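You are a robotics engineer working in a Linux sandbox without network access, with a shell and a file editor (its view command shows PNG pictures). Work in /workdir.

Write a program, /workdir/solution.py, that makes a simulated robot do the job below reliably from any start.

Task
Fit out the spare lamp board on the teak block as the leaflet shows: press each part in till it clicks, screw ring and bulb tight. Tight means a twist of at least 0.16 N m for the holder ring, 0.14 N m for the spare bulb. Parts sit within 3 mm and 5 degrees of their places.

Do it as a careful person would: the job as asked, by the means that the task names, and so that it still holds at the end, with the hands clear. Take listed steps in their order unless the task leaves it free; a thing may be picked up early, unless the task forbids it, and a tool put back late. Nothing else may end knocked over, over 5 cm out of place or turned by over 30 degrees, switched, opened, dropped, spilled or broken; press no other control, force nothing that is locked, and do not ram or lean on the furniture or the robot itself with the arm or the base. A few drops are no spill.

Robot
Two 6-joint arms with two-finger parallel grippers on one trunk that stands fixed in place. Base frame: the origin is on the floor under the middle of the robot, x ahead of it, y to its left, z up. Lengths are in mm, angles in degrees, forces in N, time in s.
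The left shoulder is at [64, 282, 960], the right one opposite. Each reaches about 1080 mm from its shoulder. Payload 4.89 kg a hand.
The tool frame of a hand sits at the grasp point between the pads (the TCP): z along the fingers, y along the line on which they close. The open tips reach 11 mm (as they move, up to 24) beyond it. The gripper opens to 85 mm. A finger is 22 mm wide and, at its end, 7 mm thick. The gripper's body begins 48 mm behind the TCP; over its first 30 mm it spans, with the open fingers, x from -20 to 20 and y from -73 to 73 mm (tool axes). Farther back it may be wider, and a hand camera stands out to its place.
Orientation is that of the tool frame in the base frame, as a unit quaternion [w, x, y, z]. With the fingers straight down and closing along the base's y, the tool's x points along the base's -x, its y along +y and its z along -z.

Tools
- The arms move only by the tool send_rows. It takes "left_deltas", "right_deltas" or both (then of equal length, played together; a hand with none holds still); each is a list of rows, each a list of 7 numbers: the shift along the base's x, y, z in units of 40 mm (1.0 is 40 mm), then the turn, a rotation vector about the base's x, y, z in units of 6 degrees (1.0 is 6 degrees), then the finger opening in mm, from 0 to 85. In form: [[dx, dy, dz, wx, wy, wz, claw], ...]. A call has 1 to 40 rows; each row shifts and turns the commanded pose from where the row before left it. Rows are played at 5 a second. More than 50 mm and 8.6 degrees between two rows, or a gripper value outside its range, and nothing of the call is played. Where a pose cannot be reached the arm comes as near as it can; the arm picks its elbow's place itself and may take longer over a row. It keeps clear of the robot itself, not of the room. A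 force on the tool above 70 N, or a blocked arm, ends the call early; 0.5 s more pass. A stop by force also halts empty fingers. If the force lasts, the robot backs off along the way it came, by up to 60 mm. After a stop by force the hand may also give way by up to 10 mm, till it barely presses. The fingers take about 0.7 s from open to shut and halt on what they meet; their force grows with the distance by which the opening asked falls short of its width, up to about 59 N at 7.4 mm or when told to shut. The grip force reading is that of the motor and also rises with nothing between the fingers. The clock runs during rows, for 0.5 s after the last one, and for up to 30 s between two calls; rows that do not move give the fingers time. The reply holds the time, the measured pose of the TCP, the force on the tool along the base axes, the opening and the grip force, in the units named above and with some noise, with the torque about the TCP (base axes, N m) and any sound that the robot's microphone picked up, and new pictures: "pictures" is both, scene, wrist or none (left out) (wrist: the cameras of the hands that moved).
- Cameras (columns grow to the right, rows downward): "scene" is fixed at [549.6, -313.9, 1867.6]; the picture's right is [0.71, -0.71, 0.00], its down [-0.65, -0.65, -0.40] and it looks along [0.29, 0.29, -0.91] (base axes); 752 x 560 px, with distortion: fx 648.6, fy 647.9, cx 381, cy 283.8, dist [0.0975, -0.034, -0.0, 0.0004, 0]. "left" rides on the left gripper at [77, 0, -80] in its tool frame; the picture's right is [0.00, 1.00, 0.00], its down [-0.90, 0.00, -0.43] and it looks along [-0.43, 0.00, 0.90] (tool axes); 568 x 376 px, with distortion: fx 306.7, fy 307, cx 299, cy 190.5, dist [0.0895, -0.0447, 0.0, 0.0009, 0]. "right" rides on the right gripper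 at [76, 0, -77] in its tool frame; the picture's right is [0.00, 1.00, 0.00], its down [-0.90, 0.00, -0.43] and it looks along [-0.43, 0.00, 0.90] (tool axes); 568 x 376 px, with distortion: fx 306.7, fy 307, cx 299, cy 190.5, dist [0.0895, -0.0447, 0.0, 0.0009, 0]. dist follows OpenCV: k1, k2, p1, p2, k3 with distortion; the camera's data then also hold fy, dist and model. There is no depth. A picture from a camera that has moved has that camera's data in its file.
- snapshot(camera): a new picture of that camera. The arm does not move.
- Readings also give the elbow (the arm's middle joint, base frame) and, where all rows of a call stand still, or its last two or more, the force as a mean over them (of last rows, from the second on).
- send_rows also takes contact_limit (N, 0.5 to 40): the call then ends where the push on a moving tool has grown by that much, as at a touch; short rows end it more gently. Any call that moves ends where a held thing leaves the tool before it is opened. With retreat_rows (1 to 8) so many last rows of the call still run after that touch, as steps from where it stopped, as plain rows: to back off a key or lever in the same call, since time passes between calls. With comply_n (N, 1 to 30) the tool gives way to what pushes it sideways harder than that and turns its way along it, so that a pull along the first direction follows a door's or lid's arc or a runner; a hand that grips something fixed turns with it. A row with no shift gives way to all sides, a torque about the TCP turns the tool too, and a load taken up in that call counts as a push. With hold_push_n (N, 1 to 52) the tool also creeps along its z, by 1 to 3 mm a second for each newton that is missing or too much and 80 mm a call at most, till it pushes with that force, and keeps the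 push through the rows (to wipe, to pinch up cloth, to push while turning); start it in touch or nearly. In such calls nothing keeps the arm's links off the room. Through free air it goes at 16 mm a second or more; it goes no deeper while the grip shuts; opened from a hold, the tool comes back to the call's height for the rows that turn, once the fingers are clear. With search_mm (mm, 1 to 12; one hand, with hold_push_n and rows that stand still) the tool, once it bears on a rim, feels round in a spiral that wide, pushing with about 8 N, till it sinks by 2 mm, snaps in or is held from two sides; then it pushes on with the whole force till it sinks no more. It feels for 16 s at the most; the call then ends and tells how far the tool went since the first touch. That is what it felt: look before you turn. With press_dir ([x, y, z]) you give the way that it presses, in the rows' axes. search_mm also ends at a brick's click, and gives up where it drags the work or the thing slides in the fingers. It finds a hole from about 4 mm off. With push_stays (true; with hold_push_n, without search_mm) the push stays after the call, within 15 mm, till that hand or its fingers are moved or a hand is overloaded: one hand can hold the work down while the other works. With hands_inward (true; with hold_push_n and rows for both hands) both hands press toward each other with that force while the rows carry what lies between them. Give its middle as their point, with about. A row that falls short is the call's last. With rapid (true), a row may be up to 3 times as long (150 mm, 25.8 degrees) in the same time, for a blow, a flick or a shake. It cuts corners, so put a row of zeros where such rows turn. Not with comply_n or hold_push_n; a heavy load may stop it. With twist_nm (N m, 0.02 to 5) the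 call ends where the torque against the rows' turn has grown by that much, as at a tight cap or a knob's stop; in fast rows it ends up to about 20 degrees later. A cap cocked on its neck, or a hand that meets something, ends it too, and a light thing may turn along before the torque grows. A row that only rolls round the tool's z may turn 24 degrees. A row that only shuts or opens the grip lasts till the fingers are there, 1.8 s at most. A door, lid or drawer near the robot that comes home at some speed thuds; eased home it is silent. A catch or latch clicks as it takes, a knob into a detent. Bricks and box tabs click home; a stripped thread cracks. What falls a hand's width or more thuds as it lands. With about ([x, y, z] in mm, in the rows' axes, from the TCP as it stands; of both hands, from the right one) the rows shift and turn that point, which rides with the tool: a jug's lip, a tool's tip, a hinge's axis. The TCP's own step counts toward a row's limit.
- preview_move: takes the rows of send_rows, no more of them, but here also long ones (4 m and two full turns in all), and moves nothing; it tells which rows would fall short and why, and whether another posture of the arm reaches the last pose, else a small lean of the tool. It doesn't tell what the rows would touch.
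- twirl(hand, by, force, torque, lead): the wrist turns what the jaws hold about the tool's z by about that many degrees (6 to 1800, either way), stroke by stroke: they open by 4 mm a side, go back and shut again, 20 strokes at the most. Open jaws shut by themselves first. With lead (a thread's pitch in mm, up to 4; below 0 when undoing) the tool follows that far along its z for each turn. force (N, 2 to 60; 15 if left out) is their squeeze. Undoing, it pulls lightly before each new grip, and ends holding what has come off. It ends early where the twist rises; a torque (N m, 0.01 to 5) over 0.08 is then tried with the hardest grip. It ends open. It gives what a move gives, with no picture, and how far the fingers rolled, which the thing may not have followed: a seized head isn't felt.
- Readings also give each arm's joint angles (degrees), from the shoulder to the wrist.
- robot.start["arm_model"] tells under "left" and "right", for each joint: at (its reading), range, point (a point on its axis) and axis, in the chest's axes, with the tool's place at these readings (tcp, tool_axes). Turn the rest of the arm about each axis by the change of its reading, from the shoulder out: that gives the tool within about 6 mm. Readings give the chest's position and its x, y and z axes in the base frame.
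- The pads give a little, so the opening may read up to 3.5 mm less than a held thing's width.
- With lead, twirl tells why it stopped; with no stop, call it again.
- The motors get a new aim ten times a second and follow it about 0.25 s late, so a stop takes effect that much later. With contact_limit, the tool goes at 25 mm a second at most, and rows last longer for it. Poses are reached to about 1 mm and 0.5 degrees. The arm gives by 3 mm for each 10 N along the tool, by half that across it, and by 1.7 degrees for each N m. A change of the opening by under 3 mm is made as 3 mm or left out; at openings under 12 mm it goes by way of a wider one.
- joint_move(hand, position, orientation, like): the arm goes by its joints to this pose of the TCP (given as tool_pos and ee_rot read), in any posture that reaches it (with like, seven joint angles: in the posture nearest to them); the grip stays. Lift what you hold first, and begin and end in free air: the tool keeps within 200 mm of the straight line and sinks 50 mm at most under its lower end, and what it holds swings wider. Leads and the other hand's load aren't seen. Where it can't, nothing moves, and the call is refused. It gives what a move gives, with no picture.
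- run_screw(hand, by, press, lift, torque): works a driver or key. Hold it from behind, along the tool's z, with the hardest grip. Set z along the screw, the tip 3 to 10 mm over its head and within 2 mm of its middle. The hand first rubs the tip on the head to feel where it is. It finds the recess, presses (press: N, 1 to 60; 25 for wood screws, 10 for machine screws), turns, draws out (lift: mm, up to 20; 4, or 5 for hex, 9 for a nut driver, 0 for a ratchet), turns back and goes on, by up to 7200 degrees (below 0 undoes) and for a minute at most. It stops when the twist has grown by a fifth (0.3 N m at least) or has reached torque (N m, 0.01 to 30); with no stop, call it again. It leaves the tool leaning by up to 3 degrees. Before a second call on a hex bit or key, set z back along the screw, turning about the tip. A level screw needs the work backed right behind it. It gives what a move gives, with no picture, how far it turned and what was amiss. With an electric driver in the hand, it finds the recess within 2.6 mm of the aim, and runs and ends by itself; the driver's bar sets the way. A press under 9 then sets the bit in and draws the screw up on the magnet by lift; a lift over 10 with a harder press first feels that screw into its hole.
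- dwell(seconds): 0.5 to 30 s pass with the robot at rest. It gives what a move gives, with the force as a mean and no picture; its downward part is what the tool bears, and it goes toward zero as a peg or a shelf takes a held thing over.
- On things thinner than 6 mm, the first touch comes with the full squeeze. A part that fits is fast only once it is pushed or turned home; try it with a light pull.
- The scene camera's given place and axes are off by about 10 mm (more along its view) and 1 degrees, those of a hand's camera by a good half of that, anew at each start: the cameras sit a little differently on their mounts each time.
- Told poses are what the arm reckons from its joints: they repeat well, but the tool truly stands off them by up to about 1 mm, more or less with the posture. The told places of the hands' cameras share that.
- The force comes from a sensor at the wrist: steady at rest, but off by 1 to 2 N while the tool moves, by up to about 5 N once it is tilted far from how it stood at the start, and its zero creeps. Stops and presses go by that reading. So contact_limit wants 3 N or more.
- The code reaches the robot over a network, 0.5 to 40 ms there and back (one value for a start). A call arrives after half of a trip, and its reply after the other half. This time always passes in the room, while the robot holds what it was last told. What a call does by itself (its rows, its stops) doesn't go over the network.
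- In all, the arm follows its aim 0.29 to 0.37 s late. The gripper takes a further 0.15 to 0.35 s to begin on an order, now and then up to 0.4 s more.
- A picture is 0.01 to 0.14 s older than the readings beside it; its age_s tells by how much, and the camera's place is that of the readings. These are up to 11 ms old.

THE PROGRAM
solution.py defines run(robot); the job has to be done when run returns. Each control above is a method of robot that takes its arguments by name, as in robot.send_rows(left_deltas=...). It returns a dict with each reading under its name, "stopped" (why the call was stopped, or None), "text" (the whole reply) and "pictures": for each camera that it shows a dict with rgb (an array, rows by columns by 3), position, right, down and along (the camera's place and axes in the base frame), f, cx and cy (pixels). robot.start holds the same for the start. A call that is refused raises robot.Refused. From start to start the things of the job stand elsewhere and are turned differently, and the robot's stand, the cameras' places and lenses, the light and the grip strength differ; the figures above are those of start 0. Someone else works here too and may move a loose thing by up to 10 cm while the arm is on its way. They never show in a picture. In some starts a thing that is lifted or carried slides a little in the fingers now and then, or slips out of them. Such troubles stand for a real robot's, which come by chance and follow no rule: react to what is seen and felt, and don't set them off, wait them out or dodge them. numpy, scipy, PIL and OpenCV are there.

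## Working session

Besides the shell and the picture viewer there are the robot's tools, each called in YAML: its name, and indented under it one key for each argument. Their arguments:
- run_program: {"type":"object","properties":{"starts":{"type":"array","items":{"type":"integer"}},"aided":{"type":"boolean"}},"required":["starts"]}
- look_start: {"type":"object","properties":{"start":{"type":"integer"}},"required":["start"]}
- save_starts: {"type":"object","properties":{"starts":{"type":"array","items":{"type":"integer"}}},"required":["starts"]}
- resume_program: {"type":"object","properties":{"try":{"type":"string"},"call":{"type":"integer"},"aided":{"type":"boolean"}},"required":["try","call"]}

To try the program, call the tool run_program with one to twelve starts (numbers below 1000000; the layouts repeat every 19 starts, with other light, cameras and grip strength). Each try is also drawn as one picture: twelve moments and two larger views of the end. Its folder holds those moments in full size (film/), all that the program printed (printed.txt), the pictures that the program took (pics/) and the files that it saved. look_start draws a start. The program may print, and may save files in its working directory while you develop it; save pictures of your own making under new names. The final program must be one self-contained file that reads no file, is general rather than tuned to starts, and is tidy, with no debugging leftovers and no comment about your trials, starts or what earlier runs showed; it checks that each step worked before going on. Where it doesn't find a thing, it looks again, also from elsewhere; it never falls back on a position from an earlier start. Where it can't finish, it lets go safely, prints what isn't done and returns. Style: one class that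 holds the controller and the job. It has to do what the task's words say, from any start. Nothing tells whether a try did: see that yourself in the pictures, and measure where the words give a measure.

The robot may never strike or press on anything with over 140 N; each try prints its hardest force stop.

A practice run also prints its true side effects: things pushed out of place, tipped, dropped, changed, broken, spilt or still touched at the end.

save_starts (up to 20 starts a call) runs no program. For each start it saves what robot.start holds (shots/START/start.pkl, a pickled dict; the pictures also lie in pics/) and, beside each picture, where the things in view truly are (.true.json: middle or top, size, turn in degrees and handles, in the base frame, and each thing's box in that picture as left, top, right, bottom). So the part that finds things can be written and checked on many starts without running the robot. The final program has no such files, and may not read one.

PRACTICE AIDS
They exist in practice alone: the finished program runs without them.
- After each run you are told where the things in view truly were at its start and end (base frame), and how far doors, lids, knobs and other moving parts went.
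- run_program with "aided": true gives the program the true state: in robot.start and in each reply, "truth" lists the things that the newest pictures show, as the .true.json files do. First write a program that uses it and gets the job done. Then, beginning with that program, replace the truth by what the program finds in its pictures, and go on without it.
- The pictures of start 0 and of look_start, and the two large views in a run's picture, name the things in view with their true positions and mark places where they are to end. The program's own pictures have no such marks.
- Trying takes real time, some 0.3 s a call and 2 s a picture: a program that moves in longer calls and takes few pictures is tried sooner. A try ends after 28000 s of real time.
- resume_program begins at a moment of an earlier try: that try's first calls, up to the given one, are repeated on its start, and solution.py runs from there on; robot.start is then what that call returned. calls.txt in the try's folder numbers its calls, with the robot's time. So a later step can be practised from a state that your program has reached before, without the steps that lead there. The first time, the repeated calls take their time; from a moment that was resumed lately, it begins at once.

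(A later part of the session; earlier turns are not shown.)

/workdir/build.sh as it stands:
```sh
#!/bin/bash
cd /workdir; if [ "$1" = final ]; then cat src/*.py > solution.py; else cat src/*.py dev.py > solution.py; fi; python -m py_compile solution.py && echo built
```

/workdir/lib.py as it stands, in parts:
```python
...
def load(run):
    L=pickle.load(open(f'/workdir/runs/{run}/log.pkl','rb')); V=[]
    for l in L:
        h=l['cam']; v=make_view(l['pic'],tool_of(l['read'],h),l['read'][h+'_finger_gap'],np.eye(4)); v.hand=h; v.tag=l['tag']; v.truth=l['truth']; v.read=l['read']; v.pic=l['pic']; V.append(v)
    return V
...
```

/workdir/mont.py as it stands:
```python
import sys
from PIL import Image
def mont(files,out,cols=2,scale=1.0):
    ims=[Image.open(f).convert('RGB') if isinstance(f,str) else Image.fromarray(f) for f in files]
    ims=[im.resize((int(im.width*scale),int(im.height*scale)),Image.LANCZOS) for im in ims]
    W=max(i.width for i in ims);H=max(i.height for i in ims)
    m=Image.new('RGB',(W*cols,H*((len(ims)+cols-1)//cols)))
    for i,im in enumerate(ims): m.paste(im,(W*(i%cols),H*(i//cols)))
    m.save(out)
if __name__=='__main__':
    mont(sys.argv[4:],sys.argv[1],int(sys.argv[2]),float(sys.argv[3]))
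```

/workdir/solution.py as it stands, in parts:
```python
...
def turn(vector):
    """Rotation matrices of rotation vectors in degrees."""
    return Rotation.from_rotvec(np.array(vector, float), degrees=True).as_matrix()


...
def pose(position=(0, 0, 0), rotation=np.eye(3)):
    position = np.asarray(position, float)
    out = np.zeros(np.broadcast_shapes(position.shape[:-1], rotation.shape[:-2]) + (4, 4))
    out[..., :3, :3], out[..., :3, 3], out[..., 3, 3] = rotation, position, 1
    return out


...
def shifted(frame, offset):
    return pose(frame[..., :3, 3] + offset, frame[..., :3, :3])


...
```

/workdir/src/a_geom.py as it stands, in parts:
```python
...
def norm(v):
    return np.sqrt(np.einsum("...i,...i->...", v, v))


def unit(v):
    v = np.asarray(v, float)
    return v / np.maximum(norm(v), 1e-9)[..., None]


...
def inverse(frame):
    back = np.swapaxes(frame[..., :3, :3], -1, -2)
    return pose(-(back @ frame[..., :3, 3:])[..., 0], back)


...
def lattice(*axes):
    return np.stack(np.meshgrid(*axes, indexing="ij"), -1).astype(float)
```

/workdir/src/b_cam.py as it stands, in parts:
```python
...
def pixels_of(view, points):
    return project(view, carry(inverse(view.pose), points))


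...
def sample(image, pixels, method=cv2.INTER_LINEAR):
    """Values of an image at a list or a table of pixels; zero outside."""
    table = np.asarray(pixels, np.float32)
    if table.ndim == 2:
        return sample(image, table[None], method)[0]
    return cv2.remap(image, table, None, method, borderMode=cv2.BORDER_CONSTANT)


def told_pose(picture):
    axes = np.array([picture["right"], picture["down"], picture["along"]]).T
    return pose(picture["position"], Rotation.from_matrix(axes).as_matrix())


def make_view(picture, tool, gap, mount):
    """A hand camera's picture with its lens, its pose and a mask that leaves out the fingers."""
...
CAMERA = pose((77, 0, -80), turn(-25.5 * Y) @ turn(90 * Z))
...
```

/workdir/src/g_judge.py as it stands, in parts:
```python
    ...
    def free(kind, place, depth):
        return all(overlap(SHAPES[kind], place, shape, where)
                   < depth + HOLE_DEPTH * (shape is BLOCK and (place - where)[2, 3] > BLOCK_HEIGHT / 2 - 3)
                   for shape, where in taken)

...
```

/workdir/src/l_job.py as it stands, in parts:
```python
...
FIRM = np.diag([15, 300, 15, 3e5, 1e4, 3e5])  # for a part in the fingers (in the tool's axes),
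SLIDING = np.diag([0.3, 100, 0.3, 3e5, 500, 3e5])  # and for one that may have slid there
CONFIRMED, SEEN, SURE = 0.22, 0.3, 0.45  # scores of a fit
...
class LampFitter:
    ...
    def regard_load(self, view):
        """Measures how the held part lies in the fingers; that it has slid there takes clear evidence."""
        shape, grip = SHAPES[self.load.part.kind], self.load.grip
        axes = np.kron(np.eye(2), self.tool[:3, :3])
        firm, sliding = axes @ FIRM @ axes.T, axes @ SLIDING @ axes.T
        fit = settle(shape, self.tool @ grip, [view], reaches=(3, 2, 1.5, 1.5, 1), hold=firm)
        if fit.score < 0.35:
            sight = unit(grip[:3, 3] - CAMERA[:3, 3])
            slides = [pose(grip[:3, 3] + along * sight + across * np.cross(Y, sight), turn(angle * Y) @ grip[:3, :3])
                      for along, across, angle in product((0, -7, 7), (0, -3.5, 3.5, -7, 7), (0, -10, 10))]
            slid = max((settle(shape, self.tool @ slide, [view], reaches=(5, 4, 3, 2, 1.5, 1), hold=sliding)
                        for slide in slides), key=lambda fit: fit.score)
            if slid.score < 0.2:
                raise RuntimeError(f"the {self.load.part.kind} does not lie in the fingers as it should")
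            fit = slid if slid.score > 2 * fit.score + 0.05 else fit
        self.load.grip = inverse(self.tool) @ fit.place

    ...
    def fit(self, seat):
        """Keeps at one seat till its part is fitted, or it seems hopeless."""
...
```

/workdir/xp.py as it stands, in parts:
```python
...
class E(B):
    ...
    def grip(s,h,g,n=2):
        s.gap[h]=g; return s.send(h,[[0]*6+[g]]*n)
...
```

```bash
cd /workdir && python - <<'EOF'
p='src/l_job.py'; s=open(p).read()
a='''            slides = [pose(grip[:3, 3] + along * sight + across * np.cross(Y, sight), turn(angle * Y) @ grip[:3, :3])
                      for along, across, angle in product((0, -7, 7), (0, -3.5, 3.5, -7, 7), (0, -10, 10))]
'''
b='''            slides = [shifted(grip, along * sight + across * np.cross(Y, sight))
                      for along, across in product((0, -7, 7), (0, -3.5, 3.5, -7, 7))]
'''
assert a in s; s=s.replace(a,b).replace("slid.score > 2 * fit.score + 0.05","slid.score > 1.7 * fit.score + 0.02").replace("[0.3, 100, 0.3, 3e5, 500, 3e5]","[0.3, 100, 0.3, 3e5, 3e4, 3e5]")
open(p,'w').write(s)
EOF
./build.sh final; cp solution.py final_candidate.py; grep -n "open(\|pickle\|import os" solution.py; rm -rf runs/01[0-3]*/v runs/00[5-9]*/v
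```

```text
built
```

run_program:
  starts: [60,62,63,65,67,68,69]

```text
start 60: the program ran to its end; ended at 1460 s after 668 calls; force stops 0; side effects: none; picture: runs/018_start60/film.png
truly, at the start (base frame, mm): teak switch block middle [821.0, -132.0, 778.0], turned -95.0 degrees; switch insert middle [689.0, 242.0, 780.0], turned 132.0 degrees; switch insert middle [758.0, 367.0, 772.0], turned -24.0 degrees; switch insert middle [693.0, 358.0, 772.0], turned -6.0 degrees; fan regulator middle [738.0, 115.0, 786.0], turned -24.0 degrees; regulator cap middle [858.0, 286.0, 777.0], turned 122.0 degrees; fuse base middle [872.0, 368.0, 775.0], turned -153.0 degrees; fuse carrier middle [815.0, 155.0, 784.0], turned -90.0 degrees; pilot lens middle [764.0, 24.0, 771.0], turned -112.0 degrees; socket insert middle [713.0, -304.0, 783.0], turned 86.0 degrees; two pin adaptor middle [695.0, -498.0, 782.0], turned 71.0 degrees; batten holder middle [761.0, -384.0, 790.0], turned 94.0 degrees; holder ring middle [764.0, -469.0, 777.0], turned 10.0 degrees; spare bulb middle [837.0, -460.0, 818.0], turned -90.0 degrees; lamp parts board middle [767.0, -412.0, 773.0], turned -90.0 degrees; switch parts board middle [770.0, 175.0, 770.0], turned -90.0 degrees
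truly, at the end (base frame, mm): teak switch block middle [822.0, -133.0, 778.0], turned -95.0 degrees; switch insert middle [788.0, -67.0, 796.0], turned -95.0 degrees; switch insert middle [792.0, -27.0, 796.0], turned -94.0 degrees; switch insert middle [785.0, -107.0, 796.0], turned -95.0 degrees; fan regulator middle [780.0, -156.0, 799.0], turned 85.0 degrees; regulator cap middle [780.0, -156.0, 816.0], turned -178.0 degrees; fuse base middle [864.0, -87.0, 796.0], turned 85.0 degrees; fuse carrier middle [863.0, -86.0, 816.0], turned -95.0 degrees; pilot lens middle [868.0, -34.0, 798.0], turned 176.0 degrees; socket insert middle [775.0, -219.0, 797.0], turned 85.0 degrees; two pin adaptor middle [775.0, -220.0, 822.0], turned 85.0 degrees; batten holder middle [856.0, -171.0, 806.0], turned 78.0 degrees; holder ring middle [856.0, -171.0, 813.0], turned -22.0 degrees; spare bulb middle [856.0, -171.0, 858.0], turned 0.0 degrees
truly, parts that move: far lid corner tab turns from 90 (shut) to 0 (open) degrees: 0 at the start, 0 to 0 on the way, 0 at the end; near front hook tab turns from 90 (shut) to 0 (open) degrees: 36 at the start, -0 to 36 on the way, 36 at the end; near lid corner tab turns from 90 (shut) to 0 (open) degrees: 0 at the start, 0 to 0 on the way, 0 at the end; tuck flap turns from 90 (shut) to 0 (open) degrees: 0 at the start, 0 to 0 on the way, 0 at the end; far lid corner tab turns from 90 (shut) to 0 (open) degrees: -0 at the start, -0 to -0 on the way, -0 at the end; far lid corner tab turns from 90 (shut) to 0 (open) degrees: 0 at the start, 0 to 0 on the way, 0 at the end; near lid corner tab turns from 90 (shut) to 0 (open) degrees: 0 at the start, 0 to 0 on the way, 0 at the end; near lid corner tab turns from 90 (shut) to 0 (open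) degrees: 0 at the start, 0 to 0 on the way, 0 at the end
The lamp board is fitted out.

start 62: the program ran to its end; ended at 1316 s after 626 calls; force stops 0; side effects: none; picture: runs/018_start62/film.png
truly, at the start (base frame, mm): teak switch block middle [712.0, 21.0, 778.0], turned -43.0 degrees; switch insert middle [620.0, 378.0, 780.0], turned 46.0 degrees; switch insert middle [648.0, 304.0, 780.0], turned -125.0 degrees; switch insert middle [734.0, 521.0, 772.0], turned -95.0 degrees; fan regulator middle [723.0, 271.0, 786.0], turned -75.0 degrees; regulator cap middle [596.0, 500.0, 769.0], turned 82.0 degrees; fuse base middle [714.0, 426.0, 783.0], turned 13.0 degrees; fuse carrier middle [744.0, 354.0, 779.0], turned 8.0 degrees; pilot lens middle [689.0, 196.0, 779.0], turned -79.0 degrees; socket insert middle [695.0, -239.0, 785.0], turned -86.0 degrees; two pin adaptor middle [589.0, -295.0, 782.0], turned -49.0 degrees; batten holder middle [778.0, -252.0, 790.0], turned 66.0 degrees; holder ring middle [669.0, -349.0, 777.0], turned -118.0 degrees; spare bulb middle [758.0, -341.0, 818.0], turned -101.0 degrees; switch parts board middle [670.0, 325.0, 770.0], turned -90.0 degrees; lamp parts board middle [698.0, -281.0, 773.0], turned -101.0 degrees
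truly, at the end (base frame, mm): teak switch block middle [712.0, 21.0, 778.0], turned -43.0 degrees; switch insert middle [610.0, 63.0, 796.0], turned -43.0 degrees; switch insert middle [669.0, 8.0, 796.0], turned -43.0 degrees; switch insert middle [639.0, 36.0, 796.0], turned -43.0 degrees; fan regulator middle [705.0, -26.0, 799.0], turned -44.0 degrees; regulator cap middle [705.0, -26.0, 816.0], turned 128.0 degrees; fuse base middle [701.0, 83.0, 796.0], turned 137.0 degrees; fuse carrier middle [701.0, 83.0, 816.0], turned 137.0 degrees; pilot lens middle [662.0, 119.0, 798.0], turned 125.0 degrees; socket insert middle [752.0, -68.0, 797.0], turned -43.0 degrees; two pin adaptor middle [752.0, -69.0, 822.0], turned 137.0 degrees; batten holder middle [763.0, 26.0, 806.0], turned 147.0 degrees; holder ring middle [763.0, 26.0, 813.0], turned -63.0 degrees; spare bulb middle [763.0, 26.0, 858.0], turned -163.0 degrees; yellow t-shirt middle [678.0, 694.0, 792.0], its own corners (two of the hem, then the upper outer ends) [[599.0, 689.0, 761.0], [671.0, 699.0, 761.0], [728.0, 596.0, 761.0], [623.0, 771.0, 761.0]], the middle of its top edge [761.0, 672.0, 765.0], 20% lying open; switch parts board middle [670.0, 325.0, 770.0], turned -90.0 degrees
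truly, parts that move: far lid corner tab turns from 90 (shut) to 0 (open) degrees: -0 at the start, -0 to -0 on the way, 0 at the end; near front hook tab turns from 90 (shut) to 0 (open) degrees: 36 at the start, 36 to 36 on the way, 36 at the end; near front hook tab turns from 90 (shut) to 0 (open) degrees: 18 at the start, 18 to 18 on the way, 18 at the end; near front hook tab turns from 90 (shut) to 0 (open) degrees: 36 at the start, -0 to 36 on the way, 36 at the end; near lid corner tab turns from 90 (shut) to 0 (open) degrees: 0 at the start, 0 to 0 on the way, 0 at the end; far lid corner tab turns from 90 (shut) to 0 (open) degrees: -0 at the start, -0 to -0 on the way, -0 at the end; far lid corner tab turns from 90 (shut) to 0 (open) degrees: 0 at the start, 0 to 0 on the way, 0 at the end; tuck flap turns from 90 (shut) to 0 (open) degrees: 0 at the start, 0 to 0 on the way, 0 at the end
The lamp board is fitted out.

start 63: the program ran to its end; ended at 1329 s after 622 calls; force stops 0; side effects: none; picture: runs/018_start63/film.png
truly, at the start (base frame, mm): teak switch block middle [710.0, -102.0, 778.0], turned 153.0 degrees; switch insert middle [585.0, 413.0, 772.0], turned 108.0 degrees; switch insert middle [752.0, 417.0, 772.0], turned 123.0 degrees; switch insert middle [573.0, 225.0, 778.0], turned 142.0 degrees; fan regulator middle [580.0, 75.0, 784.0], turned -50.0 degrees; regulator cap middle [637.0, 314.0, 777.0], turned 89.0 degrees; fuse base middle [787.0, 190.0, 774.0], turned 174.0 degrees; fuse carrier middle [693.0, 233.0, 779.0], turned 137.0 degrees; pilot lens middle [699.0, 163.0, 779.0], turned -157.0 degrees; socket insert middle [691.0, -282.0, 785.0], turned -119.0 degrees; two pin adaptor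 middle [622.0, -432.0, 782.0], turned -130.0 degrees; batten holder middle [790.0, -348.0, 790.0], turned -163.0 degrees; holder ring middle [599.0, -347.0, 774.0], turned -156.0 degrees; spare bulb middle [719.0, -484.0, 783.0], turned -93.0 degrees; switch parts board middle [670.0, 225.0, 770.0], turned -90.0 degrees; lamp parts board middle [722.0, -362.0, 773.0], turned -87.0 degrees
truly, at the end (base frame, mm): teak switch block middle [709.0, -103.0, 778.0], turned 153.0 degrees; switch insert middle [819.0, -115.0, 796.0], turned 152.0 degrees; switch insert middle [783.0, -97.0, 796.0], turned 154.0 degrees; switch insert middle [747.0, -79.0, 796.0], turned 154.0 degrees; fan regulator middle [702.0, -56.0, 799.0], turned -27.0 degrees; regulator cap middle [702.0, -56.0, 816.0], turned 80.0 degrees; fuse base middle [737.0, -160.0, 796.0], turned -27.0 degrees; fuse carrier middle [737.0, -160.0, 816.0], turned 153.0 degrees; pilot lens middle [784.0, -184.0, 798.0], turned -78.0 degrees; socket insert middle [646.0, -28.0, 797.0], turned -26.0 degrees; two pin adaptor middle [647.0, -28.0, 822.0], turned -26.0 degrees; batten holder middle [661.0, -122.0, 806.0], turned 138.0 degrees; holder ring middle [661.0, -122.0, 813.0], turned 39.0 degrees; spare bulb middle [661.0, -122.0, 858.0], turned 14.0 degrees; yellow t-shirt middle [678.0, 594.0, 792.0], its own corners (two of the hem, then the upper outer ends) [[599.0, 589.0, 761.0], [671.0, 599.0, 761.0], [728.0, 496.0, 761.0], [623.0, 671.0, 761.0]], the middle of its top edge [761.0, 572.0, 765.0], 20% lying open
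truly, parts that move: far lid corner tab turns from 90 (shut) to 0 (open) degrees: 0 at the start, 0 to 0 on the way, -0 at the end; near front hook tab turns from 90 (shut) to 0 (open) degrees: -0 at the start, -0 to 36 on the way, 36 at the end; near front hook tab turns from 90 (shut) to 0 (open) degrees: 36 at the start, 36 to 36 on the way, 36 at the end; near front hook tab turns from 90 (shut) to 0 (open) degrees: 18 at the start, 18 to 18 on the way, 18 at the end; near lid corner tab turns from 90 (shut) to 0 (open) degrees: 0 at the start, 0 to 0 on the way, 0 at the end; far lid corner tab turns from 90 (shut) to 0 (open) degrees: 0 at the start, 0 to 0 on the way, 0 at the end; far lid corner tab turns from 90 (shut) to 0 (open) degrees: -0 at the start, -0 to -0 on the way, -0 at the end; tuck flap turns from 90 (shut) to 0 (open) degrees: 0 at the start, 0 to 0 on the way, 0 at the end
The lamp board is fitted out.

start 65: the program ran to its end; ended at 1330 s after 641 calls; force stops 0; side effects: none; picture: runs/018_start65/film.png
truly, at the start (base frame, mm): teak switch block middle [801.0, -64.0, 778.0], turned 0.0 degrees; switch insert middle [876.0, 379.0, 777.0], turned 46.0 degrees; switch insert middle [725.0, 272.0, 780.0], turned -177.0 degrees; switch insert middle [806.0, 287.0, 780.0], turned -124.0 degrees; fan regulator middle [688.0, 169.0, 786.0], turned 122.0 degrees; regulator cap middle [718.0, 385.0, 777.0], turned -47.0 degrees; fuse base middle [801.0, 400.0, 783.0], turned -169.0 degrees; fuse carrier middle [687.0, 440.0, 771.0], turned -76.0 degrees; pilot lens middle [793.0, 219.0, 779.0], turned 125.0 degrees; socket insert middle [791.0, -258.0, 785.0], turned -20.0 degrees; two pin adaptor middle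 [682.0, -359.0, 782.0], turned -72.0 degrees; batten holder middle [930.0, -260.0, 785.0], turned 55.0 degrees; holder ring middle [786.0, -410.0, 777.0], turned 97.0 degrees; spare bulb middle [871.0, -363.0, 818.0], turned -90.0 degrees; switch parts board middle [768.0, 278.0, 770.0], turned -93.0 degrees; lamp parts board middle [801.0, -315.0, 773.0], turned -90.0 degrees
truly, at the end (base frame, mm): teak switch block middle [802.0, -63.0, 778.0], turned 0.0 degrees; switch insert middle [779.0, -102.0, 796.0], turned 0.0 degrees; switch insert middle [699.0, -101.0, 796.0], turned 0.0 degrees; switch insert middle [739.0, -102.0, 796.0], turned -1.0 degrees; fan regulator middle [829.0, -102.0, 799.0], turned -180.0 degrees; regulator cap middle [829.0, -102.0, 816.0], turned 97.0 degrees; fuse base middle [752.0, -25.0, 796.0], turned -180.0 degrees; fuse carrier middle [752.0, -24.0, 816.0], turned -180.0 degrees; pilot lens middle [699.0, -24.0, 798.0], turned 123.0 degrees; socket insert middle [892.0, -102.0, 797.0], turned -180.0 degrees; two pin adaptor middle [893.0, -102.0, 822.0], turned -180.0 degrees; batten holder middle [837.0, -25.0, 806.0], turned 4.0 degrees; holder ring middle [837.0, -25.0, 813.0], turned 52.0 degrees; spare bulb middle [837.0, -25.0, 858.0], turned -56.0 degrees
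truly, parts that move: near front hook tab turns from 90 (shut) to 0 (open) degrees: -0 at the start, -0 to 36 on the way, 36 at the end; far lid corner tab turns from 90 (shut) to 0 (open) degrees: -0 at the start, -0 to -0 on the way, -0 at the end; tuck flap turns from 90 (shut) to 0 (open) degrees: 0 at the start, 0 to 0 on the way, 0 at the end; near lid corner tab turns from 90 (shut) to 0 (open) degrees: 0 at the start, 0 to 0 on the way, 0 at the end
The lamp board is fitted out.

start 67: the program ran to its end; ended at 1345 s after 633 calls; force stops 0; side effects: none; picture: runs/018_start67/film.png
truly, at the start (base frame, mm): teak switch block middle [782.0, -19.0, 778.0], turned 103.0 degrees; switch insert middle [768.0, 473.0, 772.0], turned -126.0 degrees; switch insert middle [684.0, 393.0, 780.0], turned 84.0 degrees; switch insert middle [725.0, 260.0, 784.0], turned -90.0 degrees; fan regulator middle [740.0, 190.0, 786.0], turned 154.0 degrees; regulator cap middle [832.0, 458.0, 769.0], turned -17.0 degrees; fuse base middle [811.0, 345.0, 783.0], turned -102.0 degrees; fuse carrier middle [882.0, 286.0, 771.0], turned 4.0 degrees; pilot lens middle [916.0, 143.0, 771.0], turned -53.0 degrees; socket insert middle [701.0, -229.0, 784.0], turned -30.0 degrees; two pin adaptor middle [741.0, -416.0, 782.0], turned -8.0 degrees; batten holder middle [686.0, -329.0, 785.0], turned 84.0 degrees; holder ring middle [797.0, -213.0, 777.0], turned -95.0 degrees; spare bulb middle [872.0, -215.0, 791.0], turned 114.0 degrees; switch parts board middle [770.0, 275.0, 770.0], turned -90.0 degrees; lamp parts board middle [817.0, -312.0, 773.0], turned -90.0 degrees
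truly, at the end (base frame, mm): teak switch block middle [781.0, -19.0, 778.0], turned 103.0 degrees; switch insert middle [825.0, -32.0, 796.0], turned 102.0 degrees; switch insert middle [834.0, -71.0, 796.0], turned 102.0 degrees; switch insert middle [843.0, -110.0, 796.0], turned 105.0 degrees; fan regulator middle [813.0, 16.0, 799.0], turned 103.0 degrees; regulator cap middle [813.0, 16.0, 816.0], turned -2.0 degrees; fuse base middle [756.0, -76.0, 796.0], turned -77.0 degrees; fuse carrier middle [755.0, -76.0, 816.0], turned 103.0 degrees; pilot lens middle [768.0, -128.0, 798.0], turned -106.0 degrees; socket insert middle [799.0, 78.0, 797.0], turned -77.0 degrees; two pin adaptor middle [799.0, 77.0, 822.0], turned 103.0 degrees; batten holder middle [736.0, 7.0, 806.0], turned 13.0 degrees; holder ring middle [736.0, 7.0, 813.0], turned -13.0 degrees; spare bulb middle [736.0, 7.0, 858.0], turned -93.0 degrees
truly, parts that move: near front hook tab turns from 90 (shut) to 0 (open) degrees: -0 at the start, -0 to 36 on the way, 36 at the end; far lid corner tab turns from 90 (shut) to 0 (open) degrees: -0 at the start, -0 to -0 on the way, -0 at the end; tuck flap turns from 90 (shut) to 0 (open) degrees: 0 at the start, 0 to 0 on the way, 0 at the end; near lid corner tab turns from 90 (shut) to 0 (open) degrees: 0 at the start, 0 to 0 on the way, 0 at the end; far lid corner tab turns from 90 (shut) to 0 (open) degrees: 0 at the start, 0 to 0 on the way, 0 at the end; far lid corner tab turns from 90 (shut) to 0 (open) degrees: -0 at the start, -0 to -0 on the way, -0 at the end
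The lamp board is fitted out.

start 68: the program ran to its end; ended at 1339 s after 629 calls; force stops 0; side effects: none; picture: runs/018_start68/film.png
truly, at the start (base frame, mm): teak switch block middle [692.0, 21.0, 778.0], turned -17.0 degrees; switch insert middle [636.0, 389.0, 780.0], turned 135.0 degrees; switch insert middle [648.0, 305.0, 780.0], turned 86.0 degrees; switch insert middle [607.0, 514.0, 772.0], turned -101.0 degrees; fan regulator middle [754.0, 181.0, 786.0], turned 107.0 degrees; regulator cap middle [673.0, 501.0, 769.0], turned -109.0 degrees; fuse base middle [765.0, 321.0, 783.0], turned 83.0 degrees; fuse carrier middle [738.0, 433.0, 779.0], turned 43.0 degrees; pilot lens middle [581.0, 215.0, 772.0], turned 156.0 degrees; socket insert middle [693.0, -364.0, 783.0], turned -167.0 degrees; two pin adaptor middle [673.0, -297.0, 782.0], turned 85.0 degrees; batten holder middle [765.0, -235.0, 790.0], turned 106.0 degrees; holder ring middle [700.0, -164.0, 777.0], turned 6.0 degrees; spare bulb middle [580.0, -182.0, 788.0], turned -104.0 degrees; switch parts board middle [687.0, 316.0, 770.0], turned -92.0 degrees; lamp parts board middle [699.0, -253.0, 773.0], turned -89.0 degrees
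truly, at the end (base frame, mm): teak switch block middle [693.0, 23.0, 778.0], turned -17.0 degrees; switch insert middle [621.0, 4.0, 796.0], turned -17.0 degrees; switch insert middle [583.0, 15.0, 796.0], turned -17.0 degrees; switch insert middle [659.0, -8.0, 796.0], turned -17.0 degrees; fan regulator middle [707.0, -22.0, 799.0], turned 163.0 degrees; regulator cap middle [707.0, -22.0, 816.0], turned -76.0 degrees; fuse base middle [656.0, 74.0, 796.0], turned -16.0 degrees; fuse carrier middle [656.0, 75.0, 816.0], turned 164.0 degrees; pilot lens middle [605.0, 89.0, 798.0], turned 58.0 degrees; socket insert middle [768.0, -40.0, 797.0], turned -16.0 degrees; two pin adaptor middle [769.0, -40.0, 822.0], turned -16.0 degrees; batten holder middle [737.0, 49.0, 806.0], turned 153.0 degrees; holder ring middle [737.0, 49.0, 813.0], turned 7.0 degrees; spare bulb middle [737.0, 49.0, 858.0], turned 76.0 degrees; yellow t-shirt middle [678.0, 694.0, 792.0], its own corners (two of the hem, then the upper outer ends) [[599.0, 689.0, 761.0], [671.0, 699.0, 761.0], [728.0, 596.0, 761.0], [623.0, 771.0, 761.0]], the middle of its top edge [761.0, 672.0, 765.0], 20% lying open
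truly, parts that move: far lid corner tab turns from 90 (shut) to 0 (open) degrees: -0 at the start, -0 to -0 on the way, 0 at the end; near front hook tab turns from 90 (shut) to 0 (open) degrees: 36 at the start, 36 to 36 on the way, 36 at the end; near front hook tab turns from 90 (shut) to 0 (open) degrees: 18 at the start, 18 to 18 on the way, 18 at the end; near front hook tab turns from 90 (shut) to 0 (open) degrees: 36 at the start, -0 to 36 on the way, 36 at the end; near lid corner tab turns from 90 (shut) to 0 (open) degrees: 0 at the start, 0 to 0 on the way, 0 at the end; tuck flap turns from 90 (shut) to 0 (open) degrees: 0 at the start, 0 to 0 on the way, 0 at the end; near lid corner tab turns from 90 (shut) to 0 (open) degrees: 0 at the start, 0 to 0 on the way, 0 at the end; near lid corner tab turns from 90 (shut) to 0 (open) degrees: 0 at the start, 0 to 0 on the way, 0 at the end
The lamp board is fitted out.

start 69: the program ran to its end; ended at 1381 s after 642 calls; force stops 0; side effects: none; picture: runs/018_start69/film.png
truly, at the start (base frame, mm): teak switch block middle [794.0, -111.0, 778.0], turned 18.0 degrees; switch insert middle [767.0, 355.0, 778.0], turned 74.0 degrees; switch insert middle [808.0, 212.0, 780.0], turned -126.0 degrees; switch insert middle [757.0, 185.0, 780.0], turned -171.0 degrees; fan regulator middle [689.0, 98.0, 786.0], turned -85.0 degrees; regulator cap middle [852.0, 332.0, 777.0], turned 46.0 degrees; fuse base middle [690.0, 401.0, 775.0], turned -99.0 degrees; fuse carrier middle [874.0, 236.0, 772.0], turned -1.0 degrees; pilot lens middle [750.0, 79.0, 779.0], turned 141.0 degrees; socket insert middle [681.0, -403.0, 783.0], turned 95.0 degrees; two pin adaptor middle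 [795.0, -289.0, 782.0], turned 115.0 degrees; batten holder middle [925.0, -310.0, 786.0], turned 50.0 degrees; holder ring middle [701.0, -294.0, 777.0], turned 40.0 degrees; spare bulb middle [814.0, -475.0, 789.0], turned -28.0 degrees; lamp parts board middle [800.0, -370.0, 773.0], turned -90.0 degrees; charging plug middle [858.0, -537.0, 763.0], turned -154.0 degrees
truly, at the end (base frame, mm): teak switch block middle [790.0, -109.0, 778.0], turned 18.0 degrees; switch insert middle [780.0, -154.0, 796.0], turned 18.0 degrees; switch insert middle [742.0, -166.0, 796.0], turned 18.0 degrees; switch insert middle [704.0, -178.0, 796.0], turned 18.0 degrees; fan regulator middle [828.0, -138.0, 799.0], turned -162.0 degrees; regulator cap middle [828.0, -138.0, 816.0], turned 37.0 degrees; fuse base middle [730.0, -89.0, 796.0], turned -162.0 degrees; fuse carrier middle [730.0, -88.0, 816.0], turned -162.0 degrees; pilot lens middle [680.0, -105.0, 798.0], turned -52.0 degrees; socket insert middle [887.0, -119.0, 797.0], turned 18.0 degrees; two pin adaptor middle [888.0, -118.0, 822.0], turned -162.0 degrees; batten holder middle [811.0, -62.0, 806.0], turned -40.0 degrees; holder ring middle [811.0, -62.0, 813.0], turned 77.0 degrees; spare bulb middle [811.0, -62.0, 858.0], turned 128.0 degrees
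truly, parts that move: near front hook tab turns from 90 (shut) to 0 (open) degrees: -0 at the start, -0 to 36 on the way, -0 at the end; far lid corner tab turns from 90 (shut) to 0 (open) degrees: -0 at the start, -0 to -0 on the way, -0 at the end; near lid corner tab turns from 90 (shut) to 0 (open) degrees: 0 at the start, 0 to 0 on the way, 0 at the end; tuck flap turns from 90 (shut) to 0 (open) degrees: 0 at the start, 0 to 0 on the way, 0 at the end; far lid corner tab turns from 90 (shut) to 0 (open) degrees: -0 at the start, -0 to -0 on the way, -0 at the end; far lid corner tab turns from 90 (shut) to 0 (open) degrees: 0 at the start, 0 to 0 on the way, 0 at the end
The lamp board is fitted out.
```

```bash
cd /workdir; ls runs/018_start60 runs/018_start60/* | head -30; cat runs/018*/printed.txt; tail -22 runs/018_start60/calls.txt | cut -c1-260
```

```text
runs/018_start60/calls.txt
runs/018_start60/film.png
runs/018_start60/printed.txt
runs/018_start60/solution.py

runs/018_start60:
calls.txt
film
film.png
pics
printed.txt
solution.py

runs/018_start60/film:
00_0s.png
01_42s.png
02_109s.png
03_167s.png
04_237s.png
05_339s.png
06_468s.png
07_662s.png
08_914s.png
09_1080s.png
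10_1267s.png
11_1460s.png

runs/018_start60/pics:
000_left.json
000_left.png
The lamp board is fitted out.
The lamp board is fitted out.
The lamp board is fitted out.
The lamp board is fitted out.
The lamp board is fitted out.
The lamp board is fitted out.
The lamp board is fitted out.
647 1401.6 s send_rows
648 1405.1 s send_rows
649 1406.0 s send_rows
650 1408.5 s send_rows
651 1410.0 s send_rows
652 1418.7 s send_rows
653 1419.9 s send_rows
654 1421.8 s send_rows
655 1425.3 s send_rows
656 1426.2 s send_rows
657 1428.7 s send_rows
658 1430.2 s send_rows
659 1438.1 s send_rows
660 1439.2 s send_rows
661 1440.4 s send_rows
662 1442.1 s send_rows
663 1443.4 s send_rows
664 1446.9 s send_rows
665 1447.0 s snapshot
666 1452.5 s send_rows
667 1452.5 s snapshot
668 1459.7 s send_rows
```

View /workdir/runs/018_start67/film.png

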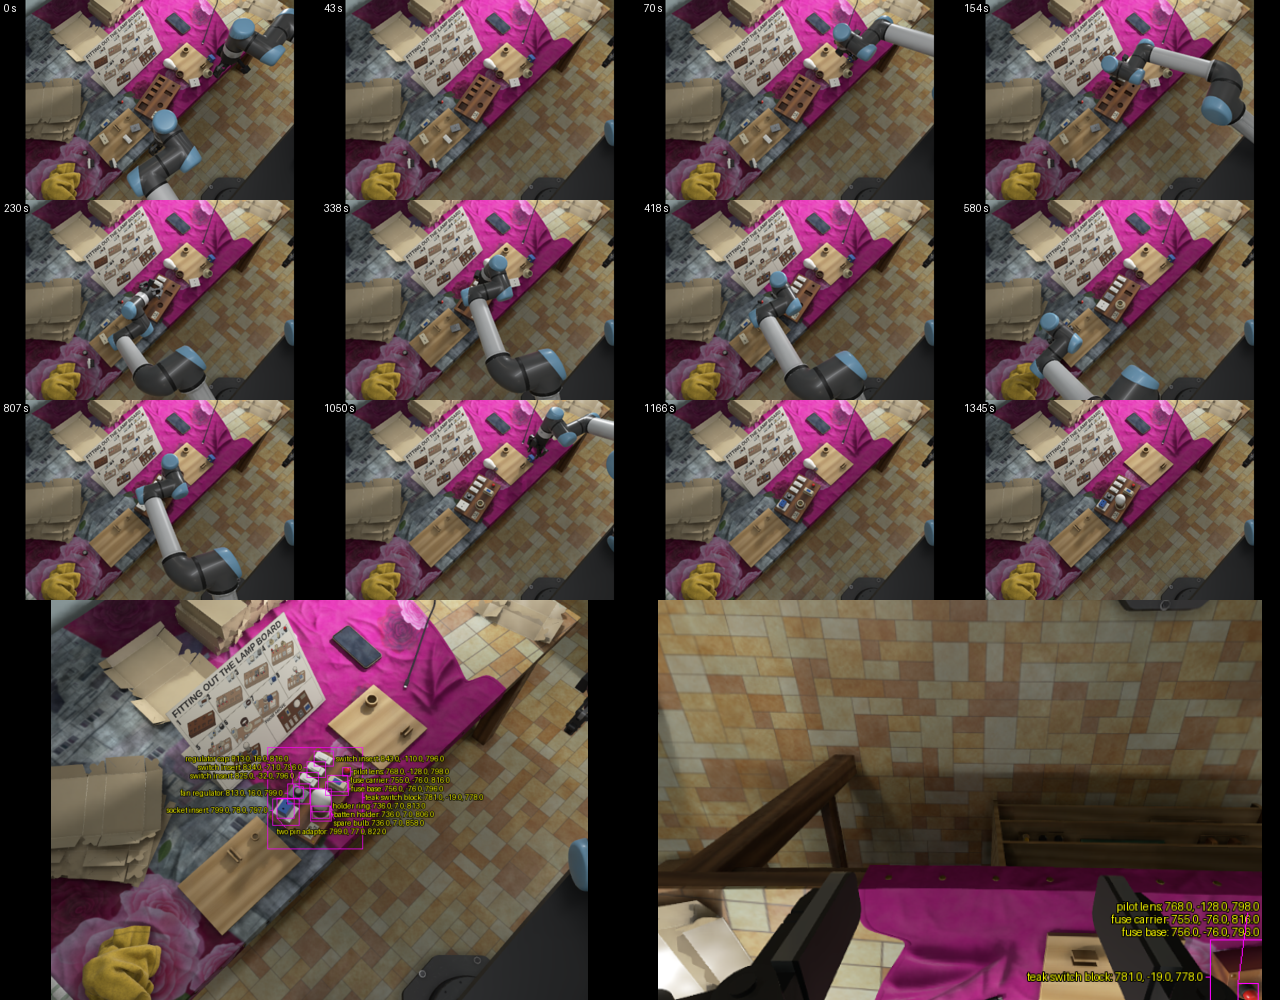

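```bash
cd /workdir && ls v | tr '\n' ' ' | cut -c1-900; ls runs/018_start67/pics | head -8; ls runs/00[12]*/ 2>/dev/null | head -20; ls pics | head
```

```text
a.png b.png c.png ims.pkl m1.png 
000_left.json
000_left.png
000_right.json
000_right.png
000_scene.json
000_scene.png
004_left.json
004_left.png
calls.txt
film.png
log.pkl
printed.txt
solution.py
```

```bash
cd /workdir && python - <<'EOF'
from lib import *
# survey pictures that look farthest out, laid onto the table
best=[]
d='runs/018_start67/pics'
area=lattice(np.arange(1330,880,-0.7),np.arange(420,-420,-0.7),[760])[:,:,0]
out=np.zeros(area.shape,np.uint8); q=np.zeros(area.shape[:2])
for f in sorted(glob.glob(d+'/*.json')):
    if 'true' in f: continue
    p=json.load(open(f)); 
    if f.endswith('000_scene.json'): print(p.keys())
    if 'position' not in p: continue
    p['rgb']=cv2.imread(f[:-5]+'.png')[...,::-1]
    if int(os.path.basename(f)[:3])>44: break
    v=make_view(p,told_pose(p)@inverse(CAMERA),85,np.eye(4))
    if 'scene' in f: v.free[:]=1
    px=pixels_of(v,area); ok=sample(v.free,px,cv2.INTER_NEAREST)>0
    w=ok*v.fx/norm(area-v.pose[:3,3])*np.abs(unit(area-v.pose[:3,3])[...,2])**.5
    m=w>q*1.05; out[m]=sample(v.rgb,px,cv2.INTER_CUBIC)[m]; q[m]=w[m]
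cv2.imwrite('v/a.png',out[...,::-1]); print(out.shape,q.mean())
EOF
```

```text
dict_keys(['position', 'right', 'down', 'along', 'f', 'cx', 'cy', 'fy', 'dist', 'model', 'age_s'])
(643, 1200, 3) 0.537742187991677
```

View /workdir/v/a.png

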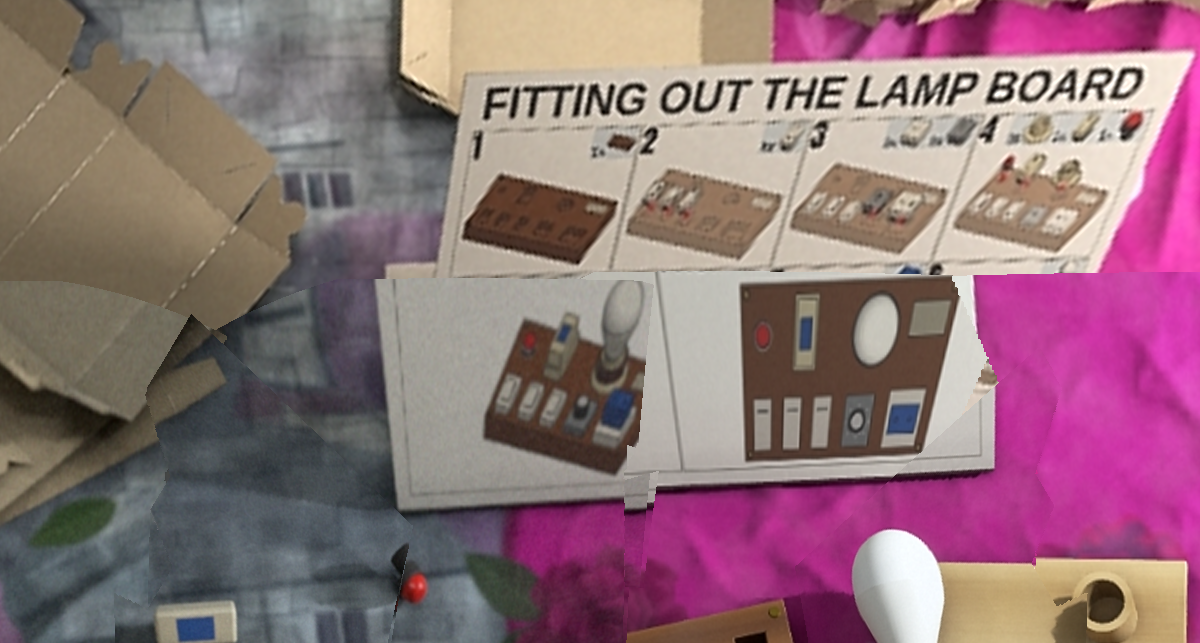

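```bash
cd /workdir && cmp solution.py final_candidate.py && echo same && wc -l solution.py && python -c "import ast;ast.parse(open('solution.py').read());print('ok')"
```

```text
same
2035 solution.py
ok
```

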